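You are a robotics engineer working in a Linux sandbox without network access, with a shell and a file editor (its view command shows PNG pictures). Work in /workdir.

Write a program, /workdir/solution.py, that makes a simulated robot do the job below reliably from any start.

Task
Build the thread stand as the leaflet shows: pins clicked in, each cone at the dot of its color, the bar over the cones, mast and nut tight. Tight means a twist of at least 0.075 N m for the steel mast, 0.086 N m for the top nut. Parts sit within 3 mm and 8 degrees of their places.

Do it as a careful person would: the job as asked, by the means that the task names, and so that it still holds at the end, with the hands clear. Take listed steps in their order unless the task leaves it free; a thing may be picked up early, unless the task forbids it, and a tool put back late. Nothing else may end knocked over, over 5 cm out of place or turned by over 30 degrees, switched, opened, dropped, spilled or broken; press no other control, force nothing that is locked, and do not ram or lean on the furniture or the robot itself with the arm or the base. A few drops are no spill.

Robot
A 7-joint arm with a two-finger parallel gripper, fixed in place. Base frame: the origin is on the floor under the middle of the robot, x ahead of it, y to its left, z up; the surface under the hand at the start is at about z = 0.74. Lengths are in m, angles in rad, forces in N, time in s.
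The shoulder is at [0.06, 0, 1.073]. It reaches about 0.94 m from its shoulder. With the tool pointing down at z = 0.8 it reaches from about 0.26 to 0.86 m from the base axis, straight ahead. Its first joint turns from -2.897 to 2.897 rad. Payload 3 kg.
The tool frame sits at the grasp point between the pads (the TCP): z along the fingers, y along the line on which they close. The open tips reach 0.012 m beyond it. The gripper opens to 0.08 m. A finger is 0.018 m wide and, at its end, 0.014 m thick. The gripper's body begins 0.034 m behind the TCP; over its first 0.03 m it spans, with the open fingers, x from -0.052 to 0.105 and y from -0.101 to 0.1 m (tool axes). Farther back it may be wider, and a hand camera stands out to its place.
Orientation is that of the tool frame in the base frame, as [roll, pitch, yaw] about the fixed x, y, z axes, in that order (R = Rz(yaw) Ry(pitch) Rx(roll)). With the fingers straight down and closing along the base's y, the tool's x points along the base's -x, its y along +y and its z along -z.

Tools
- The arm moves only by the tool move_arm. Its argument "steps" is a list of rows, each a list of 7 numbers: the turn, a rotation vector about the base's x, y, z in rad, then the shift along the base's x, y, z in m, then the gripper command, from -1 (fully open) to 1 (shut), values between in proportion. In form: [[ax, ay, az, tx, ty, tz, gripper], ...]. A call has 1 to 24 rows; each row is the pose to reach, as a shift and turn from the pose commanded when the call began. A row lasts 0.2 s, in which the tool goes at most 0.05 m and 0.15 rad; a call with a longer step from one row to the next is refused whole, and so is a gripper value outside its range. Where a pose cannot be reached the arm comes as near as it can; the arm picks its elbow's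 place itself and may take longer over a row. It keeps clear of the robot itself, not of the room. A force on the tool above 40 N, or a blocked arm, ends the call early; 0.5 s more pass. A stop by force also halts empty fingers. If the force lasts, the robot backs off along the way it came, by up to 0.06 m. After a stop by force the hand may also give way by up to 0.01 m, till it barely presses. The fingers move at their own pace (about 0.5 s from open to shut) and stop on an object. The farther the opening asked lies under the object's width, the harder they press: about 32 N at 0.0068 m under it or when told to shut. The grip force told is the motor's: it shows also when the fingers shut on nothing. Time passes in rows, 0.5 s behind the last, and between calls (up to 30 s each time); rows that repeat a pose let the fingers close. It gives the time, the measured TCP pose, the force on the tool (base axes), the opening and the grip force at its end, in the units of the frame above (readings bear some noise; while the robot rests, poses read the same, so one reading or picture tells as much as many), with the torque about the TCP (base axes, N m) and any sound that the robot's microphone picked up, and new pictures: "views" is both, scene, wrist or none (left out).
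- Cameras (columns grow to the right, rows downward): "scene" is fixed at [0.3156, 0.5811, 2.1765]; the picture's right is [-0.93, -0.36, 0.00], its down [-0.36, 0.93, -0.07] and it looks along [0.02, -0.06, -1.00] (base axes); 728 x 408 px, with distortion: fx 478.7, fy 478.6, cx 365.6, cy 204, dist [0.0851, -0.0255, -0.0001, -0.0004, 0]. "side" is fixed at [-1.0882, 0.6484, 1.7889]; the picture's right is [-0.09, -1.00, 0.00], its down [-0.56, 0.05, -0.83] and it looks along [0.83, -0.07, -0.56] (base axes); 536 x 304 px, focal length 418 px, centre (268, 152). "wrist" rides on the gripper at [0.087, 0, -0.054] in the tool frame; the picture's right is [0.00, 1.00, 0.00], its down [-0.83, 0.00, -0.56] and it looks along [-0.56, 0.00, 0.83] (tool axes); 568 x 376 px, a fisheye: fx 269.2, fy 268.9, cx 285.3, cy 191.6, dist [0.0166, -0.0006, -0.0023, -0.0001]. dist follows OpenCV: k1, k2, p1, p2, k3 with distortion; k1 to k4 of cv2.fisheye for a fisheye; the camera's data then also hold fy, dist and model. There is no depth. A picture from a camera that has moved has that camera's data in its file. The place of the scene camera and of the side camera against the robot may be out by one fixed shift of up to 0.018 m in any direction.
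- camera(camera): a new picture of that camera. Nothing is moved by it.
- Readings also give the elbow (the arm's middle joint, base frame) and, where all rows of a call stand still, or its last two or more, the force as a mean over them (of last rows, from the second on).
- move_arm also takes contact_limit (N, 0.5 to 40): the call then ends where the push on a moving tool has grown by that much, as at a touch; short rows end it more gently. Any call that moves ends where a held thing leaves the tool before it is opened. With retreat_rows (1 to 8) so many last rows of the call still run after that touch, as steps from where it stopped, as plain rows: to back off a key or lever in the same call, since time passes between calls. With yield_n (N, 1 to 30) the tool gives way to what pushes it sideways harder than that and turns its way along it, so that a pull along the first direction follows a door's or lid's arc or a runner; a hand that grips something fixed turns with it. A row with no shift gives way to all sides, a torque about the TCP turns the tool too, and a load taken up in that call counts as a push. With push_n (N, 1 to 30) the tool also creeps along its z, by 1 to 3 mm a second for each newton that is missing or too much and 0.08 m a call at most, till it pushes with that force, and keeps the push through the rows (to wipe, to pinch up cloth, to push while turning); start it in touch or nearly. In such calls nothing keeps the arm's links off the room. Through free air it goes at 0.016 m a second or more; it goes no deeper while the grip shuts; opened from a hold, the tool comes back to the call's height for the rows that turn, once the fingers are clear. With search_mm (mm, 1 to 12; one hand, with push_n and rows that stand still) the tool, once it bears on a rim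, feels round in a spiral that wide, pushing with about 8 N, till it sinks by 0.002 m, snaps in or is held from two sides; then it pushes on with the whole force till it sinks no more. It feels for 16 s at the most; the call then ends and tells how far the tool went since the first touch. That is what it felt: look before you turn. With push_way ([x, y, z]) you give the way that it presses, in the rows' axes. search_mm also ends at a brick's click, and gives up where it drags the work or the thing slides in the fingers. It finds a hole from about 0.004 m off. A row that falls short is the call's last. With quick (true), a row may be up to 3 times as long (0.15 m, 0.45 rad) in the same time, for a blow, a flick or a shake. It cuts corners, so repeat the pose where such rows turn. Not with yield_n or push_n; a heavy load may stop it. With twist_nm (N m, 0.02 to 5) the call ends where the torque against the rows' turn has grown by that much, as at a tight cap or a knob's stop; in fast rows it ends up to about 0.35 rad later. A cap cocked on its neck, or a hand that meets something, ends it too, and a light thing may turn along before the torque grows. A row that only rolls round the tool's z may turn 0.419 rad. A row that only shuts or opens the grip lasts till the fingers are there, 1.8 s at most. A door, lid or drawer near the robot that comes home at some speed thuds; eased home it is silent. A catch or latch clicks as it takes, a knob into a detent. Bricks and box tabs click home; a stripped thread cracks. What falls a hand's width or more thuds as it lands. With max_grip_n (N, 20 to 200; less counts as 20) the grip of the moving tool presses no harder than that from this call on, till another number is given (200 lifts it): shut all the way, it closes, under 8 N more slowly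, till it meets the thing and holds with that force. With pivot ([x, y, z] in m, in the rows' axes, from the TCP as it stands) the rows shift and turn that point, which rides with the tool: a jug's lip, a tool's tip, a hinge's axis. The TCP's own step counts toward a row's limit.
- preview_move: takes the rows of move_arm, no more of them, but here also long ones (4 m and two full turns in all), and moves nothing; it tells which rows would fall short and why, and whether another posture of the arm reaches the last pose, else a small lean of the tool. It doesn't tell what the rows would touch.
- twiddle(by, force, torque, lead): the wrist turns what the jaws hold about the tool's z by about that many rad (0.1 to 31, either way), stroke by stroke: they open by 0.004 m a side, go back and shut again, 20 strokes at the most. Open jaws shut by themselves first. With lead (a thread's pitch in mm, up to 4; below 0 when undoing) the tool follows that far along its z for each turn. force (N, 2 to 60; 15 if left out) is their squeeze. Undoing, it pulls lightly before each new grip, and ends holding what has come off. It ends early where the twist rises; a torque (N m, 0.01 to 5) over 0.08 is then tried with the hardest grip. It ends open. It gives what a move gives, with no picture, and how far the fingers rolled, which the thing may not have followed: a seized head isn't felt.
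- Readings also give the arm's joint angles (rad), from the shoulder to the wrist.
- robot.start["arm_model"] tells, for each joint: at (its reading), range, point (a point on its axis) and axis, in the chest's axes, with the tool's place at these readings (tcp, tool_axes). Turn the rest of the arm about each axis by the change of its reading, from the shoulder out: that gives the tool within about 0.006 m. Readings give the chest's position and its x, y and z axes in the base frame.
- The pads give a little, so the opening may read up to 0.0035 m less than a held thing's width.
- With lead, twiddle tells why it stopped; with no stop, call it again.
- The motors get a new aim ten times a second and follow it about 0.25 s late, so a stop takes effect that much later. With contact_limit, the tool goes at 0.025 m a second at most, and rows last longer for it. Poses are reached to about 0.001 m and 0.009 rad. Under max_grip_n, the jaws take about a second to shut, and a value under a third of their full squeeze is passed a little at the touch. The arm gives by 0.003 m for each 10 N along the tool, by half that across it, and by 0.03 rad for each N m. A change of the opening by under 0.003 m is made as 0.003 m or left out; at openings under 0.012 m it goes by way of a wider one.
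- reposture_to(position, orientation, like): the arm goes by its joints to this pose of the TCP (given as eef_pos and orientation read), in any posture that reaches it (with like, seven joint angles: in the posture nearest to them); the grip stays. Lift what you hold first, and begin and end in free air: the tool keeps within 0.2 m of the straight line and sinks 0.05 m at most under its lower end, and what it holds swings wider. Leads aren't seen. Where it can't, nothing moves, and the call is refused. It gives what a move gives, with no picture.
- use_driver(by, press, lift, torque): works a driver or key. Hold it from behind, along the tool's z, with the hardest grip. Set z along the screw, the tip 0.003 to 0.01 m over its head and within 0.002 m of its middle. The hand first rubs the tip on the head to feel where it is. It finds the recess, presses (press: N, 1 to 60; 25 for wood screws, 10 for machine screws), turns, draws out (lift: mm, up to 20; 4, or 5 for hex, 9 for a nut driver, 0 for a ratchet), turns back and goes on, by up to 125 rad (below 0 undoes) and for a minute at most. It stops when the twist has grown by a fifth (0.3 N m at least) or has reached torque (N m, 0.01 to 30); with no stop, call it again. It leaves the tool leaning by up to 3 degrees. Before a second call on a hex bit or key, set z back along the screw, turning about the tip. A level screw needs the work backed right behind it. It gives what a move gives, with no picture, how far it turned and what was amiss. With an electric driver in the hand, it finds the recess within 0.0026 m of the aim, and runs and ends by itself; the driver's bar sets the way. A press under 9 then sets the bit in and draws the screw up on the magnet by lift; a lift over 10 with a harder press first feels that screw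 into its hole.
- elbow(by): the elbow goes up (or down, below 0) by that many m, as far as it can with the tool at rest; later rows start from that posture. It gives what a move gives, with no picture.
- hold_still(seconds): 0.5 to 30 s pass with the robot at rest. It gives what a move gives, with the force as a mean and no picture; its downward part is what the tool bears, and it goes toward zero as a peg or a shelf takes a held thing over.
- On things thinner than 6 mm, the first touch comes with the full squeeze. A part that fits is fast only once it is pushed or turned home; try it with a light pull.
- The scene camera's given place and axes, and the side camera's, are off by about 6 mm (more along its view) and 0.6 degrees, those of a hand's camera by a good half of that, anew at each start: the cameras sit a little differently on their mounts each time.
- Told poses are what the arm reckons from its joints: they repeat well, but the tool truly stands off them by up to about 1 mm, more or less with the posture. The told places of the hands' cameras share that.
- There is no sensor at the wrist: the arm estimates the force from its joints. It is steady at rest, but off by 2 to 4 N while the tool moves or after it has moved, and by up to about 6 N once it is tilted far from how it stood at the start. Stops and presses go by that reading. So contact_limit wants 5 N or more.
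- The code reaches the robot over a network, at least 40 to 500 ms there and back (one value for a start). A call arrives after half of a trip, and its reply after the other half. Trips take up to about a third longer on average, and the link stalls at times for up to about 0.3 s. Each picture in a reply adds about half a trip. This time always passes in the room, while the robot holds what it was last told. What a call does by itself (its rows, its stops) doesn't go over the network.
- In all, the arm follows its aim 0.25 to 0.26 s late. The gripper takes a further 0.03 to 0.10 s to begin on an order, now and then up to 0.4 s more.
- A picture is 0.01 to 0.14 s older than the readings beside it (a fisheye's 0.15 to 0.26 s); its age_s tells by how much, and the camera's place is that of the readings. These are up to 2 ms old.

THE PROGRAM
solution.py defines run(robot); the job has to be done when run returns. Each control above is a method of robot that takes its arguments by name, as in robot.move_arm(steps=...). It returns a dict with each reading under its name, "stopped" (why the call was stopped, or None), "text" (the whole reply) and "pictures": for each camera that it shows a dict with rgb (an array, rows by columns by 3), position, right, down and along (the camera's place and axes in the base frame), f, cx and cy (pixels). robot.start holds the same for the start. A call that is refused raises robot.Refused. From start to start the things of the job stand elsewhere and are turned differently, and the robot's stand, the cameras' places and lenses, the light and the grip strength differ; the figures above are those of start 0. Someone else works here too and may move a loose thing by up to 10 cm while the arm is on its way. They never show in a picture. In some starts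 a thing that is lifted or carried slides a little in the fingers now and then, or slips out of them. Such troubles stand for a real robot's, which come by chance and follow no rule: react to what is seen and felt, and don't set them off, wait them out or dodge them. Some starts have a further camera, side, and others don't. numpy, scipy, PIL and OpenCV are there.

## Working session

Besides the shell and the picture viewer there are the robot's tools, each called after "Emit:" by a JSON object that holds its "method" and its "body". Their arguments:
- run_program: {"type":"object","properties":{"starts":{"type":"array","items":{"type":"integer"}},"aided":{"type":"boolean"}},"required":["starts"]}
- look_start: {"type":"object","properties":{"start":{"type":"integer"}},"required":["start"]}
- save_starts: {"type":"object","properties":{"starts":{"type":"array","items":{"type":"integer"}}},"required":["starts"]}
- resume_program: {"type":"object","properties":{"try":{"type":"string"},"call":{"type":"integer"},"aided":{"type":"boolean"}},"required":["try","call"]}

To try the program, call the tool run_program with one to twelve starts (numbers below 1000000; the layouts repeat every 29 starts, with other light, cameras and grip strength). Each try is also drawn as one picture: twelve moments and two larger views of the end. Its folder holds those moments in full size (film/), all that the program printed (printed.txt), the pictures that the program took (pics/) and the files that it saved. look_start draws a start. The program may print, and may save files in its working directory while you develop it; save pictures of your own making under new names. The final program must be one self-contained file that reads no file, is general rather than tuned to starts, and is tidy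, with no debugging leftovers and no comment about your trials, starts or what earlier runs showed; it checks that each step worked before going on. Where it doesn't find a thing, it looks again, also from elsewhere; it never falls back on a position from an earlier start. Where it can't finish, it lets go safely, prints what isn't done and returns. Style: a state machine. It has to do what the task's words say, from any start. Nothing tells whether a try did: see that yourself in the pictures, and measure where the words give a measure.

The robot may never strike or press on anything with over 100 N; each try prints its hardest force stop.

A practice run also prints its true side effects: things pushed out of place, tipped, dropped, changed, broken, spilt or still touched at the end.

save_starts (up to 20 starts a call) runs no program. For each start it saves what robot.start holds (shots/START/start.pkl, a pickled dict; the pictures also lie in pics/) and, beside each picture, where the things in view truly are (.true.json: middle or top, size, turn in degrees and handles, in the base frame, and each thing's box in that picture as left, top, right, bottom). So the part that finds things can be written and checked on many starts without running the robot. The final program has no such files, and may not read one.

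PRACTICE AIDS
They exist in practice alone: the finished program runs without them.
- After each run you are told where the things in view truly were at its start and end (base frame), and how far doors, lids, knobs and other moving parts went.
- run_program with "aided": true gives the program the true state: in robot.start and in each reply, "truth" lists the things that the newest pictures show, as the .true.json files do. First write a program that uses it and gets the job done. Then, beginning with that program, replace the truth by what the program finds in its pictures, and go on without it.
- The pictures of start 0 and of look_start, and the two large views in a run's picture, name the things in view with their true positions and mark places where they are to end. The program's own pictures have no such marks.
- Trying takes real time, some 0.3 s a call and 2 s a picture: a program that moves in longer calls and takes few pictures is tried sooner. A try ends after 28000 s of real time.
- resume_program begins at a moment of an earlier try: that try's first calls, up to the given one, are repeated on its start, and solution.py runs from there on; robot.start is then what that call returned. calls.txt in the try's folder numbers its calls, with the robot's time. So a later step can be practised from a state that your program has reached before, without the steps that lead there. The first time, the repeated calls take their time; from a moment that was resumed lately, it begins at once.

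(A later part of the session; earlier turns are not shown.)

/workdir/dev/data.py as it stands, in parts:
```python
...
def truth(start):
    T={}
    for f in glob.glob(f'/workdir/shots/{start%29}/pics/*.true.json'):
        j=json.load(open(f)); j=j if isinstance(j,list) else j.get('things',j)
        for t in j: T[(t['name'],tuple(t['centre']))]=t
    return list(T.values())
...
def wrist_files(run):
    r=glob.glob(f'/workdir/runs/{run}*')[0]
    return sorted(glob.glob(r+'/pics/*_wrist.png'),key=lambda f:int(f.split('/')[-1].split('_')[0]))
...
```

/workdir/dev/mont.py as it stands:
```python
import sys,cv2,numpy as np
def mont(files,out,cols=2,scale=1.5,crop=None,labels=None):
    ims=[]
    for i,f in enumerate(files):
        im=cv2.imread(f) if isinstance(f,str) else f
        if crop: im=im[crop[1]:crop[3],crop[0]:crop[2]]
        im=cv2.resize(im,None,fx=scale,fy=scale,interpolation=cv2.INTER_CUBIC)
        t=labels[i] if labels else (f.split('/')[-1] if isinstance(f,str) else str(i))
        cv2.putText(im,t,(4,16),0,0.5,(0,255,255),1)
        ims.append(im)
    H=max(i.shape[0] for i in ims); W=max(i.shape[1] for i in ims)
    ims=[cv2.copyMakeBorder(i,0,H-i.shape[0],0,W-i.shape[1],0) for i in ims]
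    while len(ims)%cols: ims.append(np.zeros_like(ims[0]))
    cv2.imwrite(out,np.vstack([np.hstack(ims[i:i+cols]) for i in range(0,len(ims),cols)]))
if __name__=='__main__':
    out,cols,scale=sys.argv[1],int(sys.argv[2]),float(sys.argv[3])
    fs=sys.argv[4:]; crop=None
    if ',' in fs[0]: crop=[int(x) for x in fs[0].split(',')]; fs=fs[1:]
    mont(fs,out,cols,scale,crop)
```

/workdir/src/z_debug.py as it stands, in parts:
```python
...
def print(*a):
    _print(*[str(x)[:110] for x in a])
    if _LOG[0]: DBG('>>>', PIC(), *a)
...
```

```bash
cd /workdir && python3 - <<'E'
import sys; sys.path.insert(0,'dev')
from data import *
for i in range(29):
    T=truth(i); r=lambda c:np.hypot(c[1],c[0]-0.06)
    print(i,' '.join(f"{t['name'].split()[-1] if 'thread cone' not in t['name'] else 'cone'}:{r(t['centre']):.3f}" for t in T if r(t['centre'])>0.795),end=' | ')
F=wrist_files('013_start4'); G=wrist_files('013_start3'); H=wrist_files('013_start2')
mont([F[90],F[91],F[92],G[66],G[67],H[54]],'v/a.png',3,0.9)
E
```

```text
0 pad:0.853 | 1 holder:0.840 | 2 holder:0.858 | 3  | 4  | 5 pad:0.820 | 6 pad:0.835 | 7 cone:0.836 | 8 pad:0.811 | 9  | 10 holder:0.798 pad:0.826 cone:0.798 | 11 holder:0.850 pad:0.875 | 12  | 13 holder:0.802 pad:0.875 | 14 pad:0.830 | 15 pad:0.809 | 16 cone:0.826 | 17  | 18  | 19  | 20  | 21 pad:0.814 | 22  | 23 cone:0.806 | 24 cone:0.847 | 25 cone:0.837 | 26  | 27 cone:0.874 pad:0.852 cone:0.818 | 28 cone:0.887 cone:0.798 | 
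```

View /workdir/v/a.png

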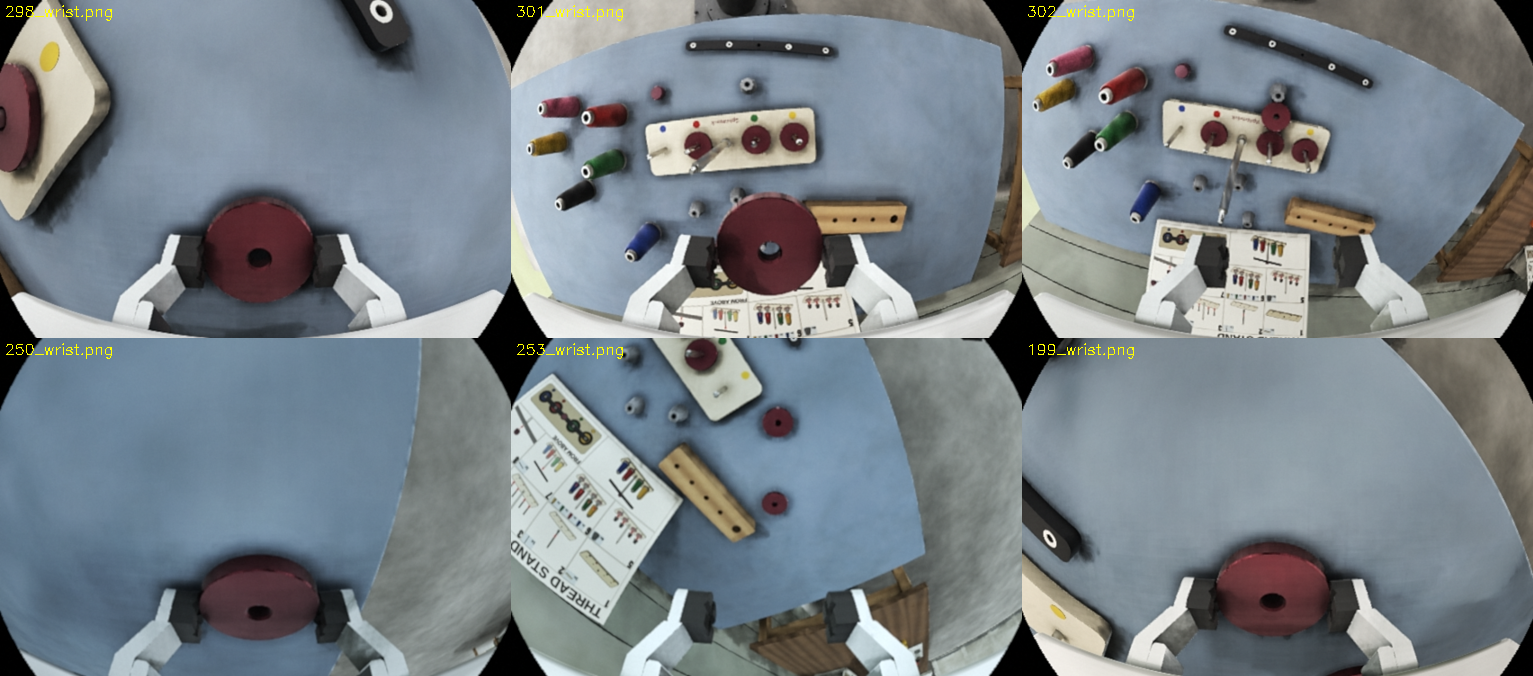

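```bash
cd /workdir; ls; wc -l src/*.py; cat src/a_head.py
```

```text
dev
pics
runs
shots
solution.py
src
start0
tab.py
tab2.py
v
   98 src/a_head.py
   88 src/b_view.py
  142 src/c_find.py
  206 src/d_measure.py
  236 src/e_plan.py
  102 src/f_arm.py
  455 src/g_build.py
   34 src/z_debug.py
 1361 total
"""Builds the thread stand: mast, pins, felt pads, cone holders, cones, guide bar, top nut.

The hand camera maps the table and is calibrated on the holes and dots of the base plate. A state
machine then takes the parts one by one: it looks again, plans a grip that is free of collisions,
carries the part over, fits it by feel, and checks the result before it goes on.
"""
import itertools
from dataclasses import dataclass, replace
from enum import Enum, auto

import cv2
import numpy as np
from scipy.optimize import least_squares
from scipy.spatial.transform import Rotation

# ---------------------------------------------------------------- the kit (m)

TABLE = 0.740
PLATE = TABLE + 0.014                       # top of the base plate
RACK = TABLE + 0.034                        # top of the rack that holds the pins and the mast
SIZE = {"base": (0.330, 0.104), "rack": (0.226, 0.056), "bar": (0.280, 0.018)}
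STATIONS = (-0.125, -0.055, 0.055, 0.125)   # pin holes and bar eyelets, along the row
DOT_OFFSET = -0.040                         # the colour dots lie beside the holes
RACK_PINS = (-0.089, -0.047, -0.005, 0.037)
RACK_MAST = 0.089
LEAFLET_SIZE = (0.42, 0.30)
LEAFLET_LEAN = np.radians(30)

HEIGHT = {"pad": 0.008, "holder": 0.032, "cone": 0.113, "nut": 0.015, "bar": 0.010,
          "pin": 0.085, "mast": 0.225, "base": 0.014, "rack": 0.034}
RADIUS = {"pad": 0.027, "holder": 0.016, "cone": 0.0255, "nut": 0.0135,
          "pin": 0.0045, "mast": 0.006}


@dataclass(frozen=True)
class Handling:
    """How a kind of part is held and where it goes. Heights are those of its underside."""
    hold_at: float      # the grasp point, above the underside
    opening: float      # of the jaws, to pass round it
    width: float        # between the jaws when it is held
    squeeze: float      # the opening asked for, to hold it
    entry: float        # where it first meets its pin, hole or thread
    release: float      # where it is let go
    seat: float         # where it ends


HANDLING = {
    "mast": Handling(0.1955, 0.036, 0.012, 0.0, PLATE + 0.014, PLATE, PLATE),
    "pin": Handling(0.0765, 0.026, 0.009, 0.0, PLATE, PLATE - 0.010, PLATE - 0.010),
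    "pad": Handling(0.0135, 0.070, 0.048, 0.048, PLATE + 0.075, PLATE + 0.032, PLATE),
    "holder": Handling(0.024, 0.046, 0.027, 0.0, PLATE + 0.075, PLATE + 0.021, PLATE + 0.008),
    "cone": Handling(0.092, 0.056, 0.039, 0.0, PLATE + 0.075, PLATE + 0.008, PLATE + 0.008),
    "bar": Handling(0.0147, 0.036, 0.018, 0.0, PLATE + 0.225, PLATE + 0.205, PLATE + 0.205),
    "nut": Handling(0.017, 0.045, 0.027, 0.0, PLATE + 0.225, PLATE + 0.215, PLATE + 0.215),
}
ORDER = ("mast", "pin", "pad", "holder", "cone", "bar", "nut")      # the steps of the leaflet
PLACES = {kind: (0.0,) if kind in ("mast", "bar", "nut") else STATIONS for kind in ORDER}
THREAD_PITCH = {"mast": 1.25, "nut": 1.0}   # mm
TIGHT = 0.15                                # N m, well over what the task asks for

UP = np.array([0.0, 0.0, 1.0])


class Setback(Exception):
    """A step did not go as planned."""


def unit(vector):
    return vector / np.linalg.norm(vector)


def heading(angle):
    return np.array([np.cos(angle), np.sin(angle)])


def turn2(angle):
    return np.array([[np.cos(angle), -np.sin(angle)], [np.sin(angle), np.cos(angle)]])


def wrap(angle):
    return (angle + np.pi) % (2 * np.pi) - np.pi


def lift(xy, z):
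    """Points of the plane, raised to the height z."""
    xy = np.asarray(xy, float)
    return np.concatenate([xy, np.broadcast_to(z, xy.shape[:-1])[..., None]], -1)


def circle(count):
    angles = np.arange(count) * 2 * np.pi / count
    return np.stack([np.cos(angles), np.sin(angles)], -1)


def pointing(yaw, tilt=0.0):
    """Tool axes: fingers down, the camera looking along yaw, the fingers leant that way by tilt."""
    return Rotation.from_euler("ZY", [yaw, -tilt]).as_matrix() @ np.diag([-1.0, 1.0, -1.0])
```

```bash
cd /workdir; cat src/b_view.py src/c_find.py
```

```text
# ---------------------------------------------------------------- pictures

def log_colours(picture):
    """Three logarithms for each pixel: brightness, red over blue (warmth), red over green (redness)."""
    red, green, blue = np.moveaxis(np.log(picture["rgb"].astype(np.float32) + 8), -1, 0)
    return np.dstack([(red + green + blue) / 3, red - blue, red - green])


def table_colour(picture, known=None):
    """The colour of the blue table top in this picture: the bluest large area, or the one nearest to known."""
    upper = slice(0, int(picture["cy"] + 0.25 * picture["f"]))
    peak = picture["rgb"][upper].max(-1)
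    colours = log_colours(picture)[upper][(peak > 25) & (peak < 253)]
    if known is None:
        low, high = np.percentile(colours[:, 1], [5, 20])
        return np.median(colours[(colours[:, 1] >= low) & (colours[:, 1] <= high)], 0)
    alike = colours[np.abs(colours[:, 1:] - known[1:]).max(1) < 0.06]
    return np.median(alike, 0) if len(alike) > 2000 else known


class View:
    """A picture of the hand camera, its colours taken relative to the table top in the same picture."""

    def __init__(self, picture, mount, table):
        self.picture = picture
        self.colours = log_colours(picture) - table_colour(picture, table)
        self.remount(mount)

    def remount(self, mount):
        """Applies the calibration: shift and turn in the camera's own axes."""
        p = self.picture
        told = np.array([p["right"], p["down"], p["along"]], float)
        self.position = np.asarray(p["position"], float) + mount[:3] @ told
        self.axes = Rotation.from_rotvec(mount[3:]).as_matrix() @ told

    def project(self, points):
        """Pixels of the points, and whether each shows clear of the fingers and the lens's rim."""
        p = self.picture
        x, y, z = np.moveaxis((points - self.position) @ self.axes.T, -1, 0)
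        off_axis = np.maximum(np.hypot(x, y), 1e-9)
        angle = np.arctan2(off_axis, z)
        k, square = p["dist"], angle * angle
        scale = angle * (1 + square * (k[0] + square * (k[1] + square * (k[2] + square * k[3])))) / off_axis
        u, v = p["cx"] + p["f"] * x * scale, p["cy"] + p.get("fy", p["f"]) * y * scale
        rows, columns = self.colours.shape[:2]
        shows = (angle < 1.0) & (y < 0.23 * z) & (u > 1) & (u < columns - 2) & (v > 1) & (v < rows - 2)
        return np.stack([u, v], -1), shows

    def sample(self, points):
        """Colours at the points; NaN where they don't show."""
        pixels, shows = self.project(points)
        grid = pixels.reshape(-1, pixels.shape[-2], 2).astype(np.float32)
        colours = cv2.remap(self.colours, grid, None, cv2.INTER_LINEAR).reshape(*shows.shape, 3)
        colours[~shows] = np.nan
        return colours


def middle(stack):
    """Median over the first axis that skips NaN; NaN where there is nothing else."""
    ordered = np.sort(stack, 0)
    count = np.isfinite(stack).sum(0)[None]
    low = np.take_along_axis(ordered, np.maximum(count - 1, 0) // 2, 0)
    high = np.take_along_axis(ordered, np.minimum(count // 2, len(stack) - 1), 0)
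    return (low[0] + high[0]) / 2


class Plan:
    """A level plane as the views show it together. What lies in the plane is sharp, the rest fades."""

    def __init__(self, views, z, cell=0.002):
        cameras = np.array([view.position[:2] for view in views])
        self.corner, self.cell = cameras.min(0) - 0.35, cell
        columns, rows = (np.arange(0, side, cell) for side in np.ptp(cameras, axis=0) + 0.7)
        points = lift(np.dstack(np.meshgrid(columns, rows)) + self.corner, z)
        stack = []
        for view in views:
            colours = view.sample(points)
            steep = np.linalg.norm(points[..., :2] - view.position[:2], axis=-1) < 1.05 * (view.position[2] - z)
            colours[~steep] = np.nan
            stack.append(colours)
        colours = middle(np.array(stack))
        self.seen = np.isfinite(colours[..., 0])
        self.colours = np.nan_to_num(colours)

    def place(self, column, row):
        return self.corner + self.cell * np.array([column, row], float)


# ---------------------------------------------------------------- finding the parts

@dataclass(eq=False)
class Thing:
    kind: str
    xy: np.ndarray
    yaw: float = 0.0
    foot: float = TABLE                     # height of its underside
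    colour: np.ndarray = None

    def at(self, along, across=0.0):
        """A point given in the thing's own axes."""
        return self.xy + np.stack(np.broadcast_arrays(along, across), -1) @ turn2(self.yaw).T

    def own(self, xy):
        """A point of the table, in the thing's own axes."""
        return (xy - self.xy) @ turn2(self.yaw)

    def covers(self, xy, margin):
        """Whether the point lies on this base, rack, bar or leaflet, or within the margin round it."""
        along, across = self.own(xy)
        if self.kind == "leaflet":
            return abs(along) < LEAFLET_SIZE[0] / 2 + margin and -margin < across < 0.4
        return abs(along) < SIZE[self.kind][0] / 2 + margin and abs(across) < SIZE[self.kind][1] / 2 + margin

    @property
    def top(self):
        return self.foot + HEIGHT[self.kind]


SIGHT_HEIGHT = {"pad": 0.006, "holder": 0.032, "cone": 0.113, "nut": 0.009}


def likeness(kind, ring):
    """Above 0 where a round part of this kind shows. ring(r) gives the colours round each place."""
    centre = ring(0.0)[0]
    if kind == "cone":
        tube, yarn = ring(0.009)[..., 0], ring(0.015)[..., 0]
        dimmest = np.sort(tube, 0)[1]
        return np.minimum.reduce([dimmest - centre[..., 0] - 0.6, dimmest + 0.15,
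                                  tube.mean(0) - yarn.mean(0) - 0.2])
    if kind == "holder":
        rim, around = ring(0.008), ring(0.034)
        grey = rim.mean(0)
        table = np.sort(around[..., 1], 0)[2]
        return np.minimum.reduce([rim[..., 0].min(0) - centre[..., 0] - 0.4, grey[..., 0] + 0.9,
                                  10 * (grey[..., 1] - 0.06), 10 * (0.45 - grey[..., 1]),
                                  10 * (0.3 - np.abs(grey[..., 2])), 10 * (0.14 - table)])
    if kind == "pad":
        felt, around = ring(0.019), ring(0.036)[..., 2]
        return np.minimum(felt[..., 2].min(0) - np.maximum(np.sort(around, 0)[-2], 0.1) - 0.2,
                          felt[..., 0].mean(0) - centre[..., 0] - 0.1)
    cap, around = ring(0.007), ring(0.025)[..., 2]
    return np.minimum(cap[..., 2].min(0) - np.maximum(np.sort(around, 0)[-2], 0.1) - 0.15,
                      centre[..., 0] - cap[..., 0].mean(0) + 0.3)


def sightings(view, kind, near=None, reach=0.4, foot=TABLE):
    """Places where one view shows a round part of this kind, the likeliest first."""
    cell, z = 0.002, foot + SIGHT_HEIGHT[kind]
    near = view.position[:2] if near is None else near
    steps = np.arange(-reach - 0.04, reach + 0.04, cell)
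    places = np.dstack(np.meshgrid(steps, steps)) + near
    colours = view.sample(lift(places, z))

    def ring(radius):
        shifts = np.round(circle(8) * radius / cell).astype(int) if radius else [(0, 0)]
        return np.array([np.roll(colours, (-dy, -dx), (0, 1)) for dx, dy in shifts])

    score = np.nan_to_num(likeness(kind, ring), nan=-1.0)
    score[np.abs(places - near).max(-1) > reach] = -1.0
    count, labels = cv2.connectedComponents((score > 0).astype(np.uint8))
    found = []
    for label in range(1, count):
        weights = score[labels == label]
        found.append((weights.max(), weights @ places[labels == label] / weights.sum()))
    return [xy for _, xy in sorted(found, key=lambda item: -item[0])]


def faces(view, points):
    """Whether the view looks steeply enough at the points, and has them all in the picture."""
    offset = points - view.position
    steep = np.linalg.norm(offset[..., :2], axis=-1) < -1.1 * offset[..., 2]
    return bool(np.all(steep & view.project(points)[1]))


def ramp(values, low, high):
    return np.clip((values - low) / (high - low), 0.0, 1.0)


def material(kind, colours):
    """From 0 to 1: how much the colours are those of the plate, the leaflet, the rack or the bar."""
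    light, warmth, redness = np.moveaxis(colours, -1, 0)
    if kind == "rack":
        return (ramp(warmth, 0.4, 0.55) * ramp(warmth, 1.25, 1.1) * ramp(redness, 0.6, 0.5)
                * ramp(light, -0.8, -0.6))
    if kind == "bar":
        return ramp(light, -0.25, -0.6) * ramp(np.abs(redness), 0.45, 0.3) * ramp(warmth, -0.1, 0.05)
    return ramp(light, 0.0, 0.2) * ramp(warmth, 0.06, 0.16) * ramp(warmth, 0.7, 0.55)


def stencils(kind, along, across):
    """Two sets of weights over a thing's own plane: on it, and on the bare table round it."""
    if kind == "leaflet":
        half_length, half_width = LEAFLET_SIZE[0] / 2, 0.012
        across = across - half_width
    else:
        half_length, half_width = np.array(SIZE[kind]) / 2
    past_end, past_side = np.abs(along) - half_length, np.abs(across) - half_width
    gap = 0.010 if kind == "rack" else 0.002
    inside = (past_end < 0) & (past_side < 0)
    ends = (past_end > gap) & (past_end < gap + 0.014) & (past_side < 0)
    sides = (past_side > gap) & (past_side < gap + 0.014) & (past_end < 0)
    if kind == "leaflet":
        sides &= across < 0
    return inside / inside.sum(), 0.35 * ends / ends.sum() + 0.65 * sides / sides.sum()


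def find_long(plan, kind, avoid=()):
    """The best fit of a thing's outline in a plan, or None."""
    shrink = 2
    cell = plan.cell * shrink
    stuff = material(kind, plan.colours)
    bare = ramp(np.abs(plan.colours[..., 1]), 0.25, 0.1) * (1 - stuff) * plan.seen
    for thing in avoid:
        length, width = np.array(SIZE[thing.kind]) / 2 + 0.012
        corners = thing.at(length * np.array([1, 1, -1, -1]), width * np.array([1, -1, -1, 1]))
        cv2.fillConvexPoly(stuff, np.round((corners - plan.corner) / plan.cell).astype(np.int32), 0.0)
    maps = [cv2.blur(image.astype(np.float32), (3, 3))[::shrink, ::shrink] for image in (stuff, bare)]
    half = int((0.24 if kind == "leaflet" else SIZE[kind][0] / 2 + 0.04) / cell)
    grid = np.dstack(np.meshgrid(*[np.arange(-half, half + 1) * cell] * 2))
    best, found = 0.25, None
    for yaw in np.radians(np.arange(0, 360 if kind == "leaflet" else 180, 2)):
        weights = stencils(kind, *np.moveaxis(grid @ turn2(yaw), -1, 0))
        on, off = (cv2.filter2D(image, -1, kernel.astype(np.float32), borderType=cv2.BORDER_CONSTANT)
                   for image, kernel in zip(maps, weights))
        _, score, _, (column, row) = cv2.minMaxLoc(on * on * off)
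        if score > best:
            best, found = score, Thing(kind, plan.place(column * shrink, row * shrink), yaw)
    return found
```

```bash
cd /workdir; cat src/d_measure.py
```

```text
# ---------------------------------------------------------------- measuring them

BRIGHTNESS, REDNESS, ANY_COLOUR = np.array([1.0, 0, 0]), np.array([0, 0, 1.0]), np.ones(3)


def find_spot(view, xy, z, radius, reach, channels, least=0.3):
    """The middle of a round mark (a hole, a dot, an eyelet) within reach of xy, or None."""
    steps = np.linspace(-reach, reach, 2 * int(np.ceil(4 * reach / radius)) + 1)
    places = np.dstack(np.meshgrid(steps, steps)).reshape(-1, 1, 2) + xy
    inner = view.sample(lift(places + 0.7 * radius * circle(8), z)) * channels
    outer = view.sample(lift(places + 1.45 * radius * circle(8), z)) * channels
    step = inner - outer
    mean = step.mean(1, keepdims=True)
    contrast = np.sort((step * mean).sum(-1) / np.maximum(np.linalg.norm(mean, axis=-1), 1e-6), 1)[:, :3].mean(1)
    contrast = np.nan_to_num(contrast)
    if contrast.max() < least:
        return None
    centre, spokes = places[contrast.argmax(), 0], circle(32)
    radii = radius * np.linspace(1.5, 0.4, 23)
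    for _ in range(3):
        profile = view.sample(lift(centre + spokes[:, None] * radii[:, None], z)) * channels
        if not np.isfinite(profile).all():
            return None
        change = np.linalg.norm(profile - profile[:, :2].mean(1, keepdims=True), axis=-1)
        change /= np.maximum(change.max(1, keepdims=True), 1e-6)
        index = np.maximum((change > 0.5).argmax(1), 1)
        before, after = change[np.arange(32), index - 1], change[np.arange(32), index]
        edge = radii[index - 1] + (radii[1] - radii[0]) * (0.5 - before) / np.maximum(after - before, 1e-3)
        terms, weights = np.c_[spokes, np.ones(32)], np.ones(32)
        for _ in range(5):
            fit = np.linalg.lstsq(terms * weights[:, None], edge * weights, rcond=None)[0]
            error = np.abs(terms @ fit - edge)
            weights = 1 / np.sqrt(1 + (error / (0.1 * radius)) ** 2)
        centre = centre + fit[:2]
    is_round = 0.6 * radius < fit[2] < 1.35 * radius and np.percentile(error, 75) < 0.15 * radius
    return centre if is_round and np.abs(centre - xy).max() < reach + 0.3 * radius else None


def measure_round(view, thing, reach=0.006):
    """Where a pad, holder, cone or nut stands, by its hole or, for the nut, by its outline."""
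    if thing.kind == "nut":
        return find_spot(view, thing.xy, thing.foot + HEIGHT["nut"] / 2, RADIUS["nut"], reach, REDNESS, 0.15)
    hole = {"pad": 0.0058, "holder": 0.0049, "cone": 0.0067}[thing.kind]
    return find_spot(view, thing.xy, thing.top, hole, reach, BRIGHTNESS, 0.2)


def find_round(views, kind):
    """Round parts that stand on the table: those on which views from different places agree."""
    z = TABLE + SIGHT_HEIGHT[kind]
    seen = [(index, xy) for index, view in enumerate(views) for xy in sightings(view, kind)
            if faces(view, lift(xy, z))]
    found = []
    while seen:
        places = np.array([xy for _, xy in seen])
        close = np.linalg.norm(places[:, None] - places, axis=-1) < 0.007
        group = close[close.sum(1).argmax()]
        xy = np.median(places[group], 0)
        voters = {index for (index, _), member in zip(seen, group) if member}
        seen = [item for item in seen if np.linalg.norm(item[1] - xy) > 0.012]
        possible = sum(faces(view, lift(xy + 0.036 * circle(8), z)) for view in views)
        spread = np.ptp([views[index].position for index in voters], axis=0).max()
        if len(voters) >= max(2, 0.4 * possible) and spread > 0.08:
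            measured = [measure_round(views[index], Thing(kind, xy)) for index in voters]
            measured = np.array([place for place in measured if place is not None]).reshape(-1, 2)
            if len(measured) >= 2 and np.sort(np.linalg.norm(measured - np.median(measured, 0), axis=1))[1] < 0.002:
                found.append(Thing(kind, np.median(measured, 0)))
    return found


def fit_rigid(thing, marks):
    """The thing, shifted and turned so that its marks (own place, measured place) agree; or None."""
    while len(marks) >= 3:
        own, measured = (np.array(side) for side in zip(*marks))
        a, b = own - own.mean(0), measured - measured.mean(0)
        yaw = np.arctan2((a[:, 0] * b[:, 1] - a[:, 1] * b[:, 0]).sum(), (a * b).sum())
        fitted = Thing(thing.kind, measured.mean(0) - turn2(yaw) @ own.mean(0), yaw, thing.foot)
        errors = np.linalg.norm(fitted.at(*own.T) - measured, axis=1)
        if errors.max() < 0.0015:
            return fitted if np.ptp(own[:, 0]) > 0.1 else None
        marks = [mark for mark, error in zip(marks, errors) if error < errors.max()]
    return None


def base_marks(view, base, reach, holes=STATIONS):
    """The colour dots and the open holes of the plate that the view shows."""
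    wanted = [((x, DOT_OFFSET), 0.007, ANY_COLOUR) for x in STATIONS] + [((x, 0.0), 0.0035, BRIGHTNESS) for x in holes]
    marks = [(own, find_spot(view, base.at(*own), PLATE, radius, reach, channels)) for own, radius, channels in wanted]
    return [mark for mark in marks if mark[1] is not None]


def bar_marks(view, bar, reach):
    marks = [((x, 0.0), find_spot(view, bar.at(x), bar.top, 0.005, reach, BRIGHTNESS)) for x in STATIONS]
    return [mark for mark in marks if mark[1] is not None]


def orient_base(views, base):
    """The base, turned so that its dots lie on the side where the views show them; or None."""
    options = [Thing("base", base.xy, base.yaw + turn) for turn in (0.0, np.pi)]
    counts = [sum(len(base_marks(view, option, 0.012, ())) for view in views) for option in options]
    return options[int(np.argmax(counts))] if max(counts) >= 3 + 2 * min(counts) else None


def calibrate(views, base, mount):
    """How the camera sits on the hand, and where the base is, from the plate's marks in all views."""
    for reach in (0.014, 0.003):
        marks = [(view, base_marks(view, base, reach)) for view in views]
        marks = [(view, np.array([own for own, _ in found]),
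                  view.project(lift([xy for _, xy in found], PLATE))[0]) for view, found in marks if len(found) >= 3]
        if len(marks) < 4:
            return None

        def errors(x):
            plate = Thing("base", x[6:8], x[8])
            parts = [x[:3] / 0.02, x[3:6] / 0.05]
            for view, own, pixels in marks:
                view.remount(x[:6])
                parts.append((view.project(lift(plate.at(*own.T), PLATE))[0] - pixels).ravel())
            return np.concatenate(parts)

        result = least_squares(errors, np.r_[mount, base.xy, base.yaw], loss="soft_l1", f_scale=0.4, x_scale=0.001)
        mount, base = result.x[:6], Thing("base", result.x[6:8], result.x[8])
        for view in views:
            view.remount(mount)
    return (mount, base) if np.median(np.abs(result.fun)) < 0.6 else None


def rod_evidence(views, places, radius, low, high):
    """How well the two edges of an upright rod at each place show, from 0 to 1, over the views."""
    heights = np.linspace(low, high, 9)[:, None, None]
    offsets = np.array([-radius - 0.0015, -radius + 0.0015, radius - 0.0015, radius + 0.0015])[:, None, None]
    total, weights = 0.0, 1e-6
    for view in views:
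        way = places - view.position[:2]
        distance = np.linalg.norm(way, axis=-1)
        across = way[:, ::-1] * [-1, 1] / np.maximum(distance, 1e-6)[:, None]
        colours = view.sample(lift(np.broadcast_to(places + offsets * across, (9, 4, len(places), 2)), heights))
        steps = np.linalg.norm((colours[:, [0, 3]] - colours[:, [1, 2]]) * [1.0, 2.0, 1.0], axis=-1)
        edges = np.tanh(steps / 0.5)
        shown = np.isfinite(edges).all(1)
        sides = np.where(shown[:, None], edges, 0.0).sum(0) / np.maximum(shown.sum(0), 1)
        weight = shown.mean(0) * ramp(distance / (view.position[2] - low), 0.15, 0.35)
        total, weights = total + weight * np.sqrt(sides[0] * sides[1]), weights + weight
    return total / weights


def find_rod(views, xy, radius, low, high, reach=0.005):
    """An upright rod within reach of xy, from views that see it from different sides, and its evidence."""
    steps = np.arange(-reach, reach + 1e-6, 0.0005)
    places = np.dstack(np.meshgrid(steps, steps)).reshape(-1, 2) + xy
    evidence = rod_evidence(views, places, radius, low, high)
    weights = np.maximum(evidence - 0.85 * evidence.max(), 1e-9)
    weights *= np.linalg.norm(places - places[evidence.argmax()], axis=1) < 0.003
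    return weights @ places / weights.sum(), evidence.max()


# A rod's radius, and the heights between which it shows best
ROD_IN_RACK = {"pin": (RADIUS["pin"], RACK + 0.008, RACK + 0.052),
               "mast": (RADIUS["mast"], RACK + 0.075, RACK + 0.165)}


def find_rods(views, rack, has_mast):
    """The rack, placed more closely by the rods that stand in it, and those rods."""
    cell, half_length, half_width = 0.001, 0.12, 0.035
    along, across = np.meshgrid(np.arange(-half_length, half_length, cell), np.arange(-half_width, half_width, cell))
    places = rack.at(along, across).reshape(-1, 2)
    views = [view for view in views if faces(view, lift(rack.xy, RACK))]
    slots = [("pin", x) for x in RACK_PINS] + [("mast", RACK_MAST)] * has_mast
    maps = {kind: rod_evidence(views, places, *ROD_IN_RACK[kind]).reshape(along.shape) for kind in ROD_IN_RACK}
    shifts, turns = np.arange(-0.016, 0.0161, cell), np.radians(np.arange(-8, 8.1, 0.5))
    dx, dy, turn = np.meshgrid(shifts, shifts, np.r_[turns, turns + np.pi])
    score = -np.hypot(dx, dy)
    for kind, x in slots:
        column = np.round((dx + x * np.cos(turn) + half_length) / cell).astype(int)
        row = np.round((dy + x * np.sin(turn) + half_width) / cell).astype(int)
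        score += maps[kind][row, column] ** 2
    best = np.unravel_index(score.argmax(), score.shape)
    rack = Thing("rack", rack.at(dx[best], dy[best]), rack.yaw + turn[best])
    rods = []
    for kind, x in slots:
        xy, evidence = find_rod(views, rack.at(x), *ROD_IN_RACK[kind], reach=0.003)
        if evidence > 0.4:
            rods.append(Thing(kind, xy, rack.yaw, TABLE + 0.006))
    return rack, rods


def yarn_colour(views, cone):
    samples = []
    for view in views:
        slant = np.linalg.norm(cone.xy - view.position[:2]) / (view.position[2] - cone.top)
        if 0.3 < slant < 1.2:
            samples.extend(view.sample(lift(np.tile(cone.xy, (5, 1)), cone.foot + np.linspace(0.03, 0.06, 5))))
    return middle(np.array(samples)) if samples else np.full(3, np.nan)


def plate_colour(views, base, along, across):
    points = lift(base.at(along, across) + 0.003 * circle(8), PLATE)
    return middle(np.concatenate([view.sample(points) for view in views]))


def colour_gap(yarn, dot):
    """How unlike a cone's yarn and a dot are, by hue; both are given relative to the white plate."""
    if not np.linalg.norm(yarn[1:]) > 0.3:
        return np.pi
    return abs(wrap(np.arctan2(yarn[2], yarn[1]) - np.arctan2(dot[2], dot[1])))
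```

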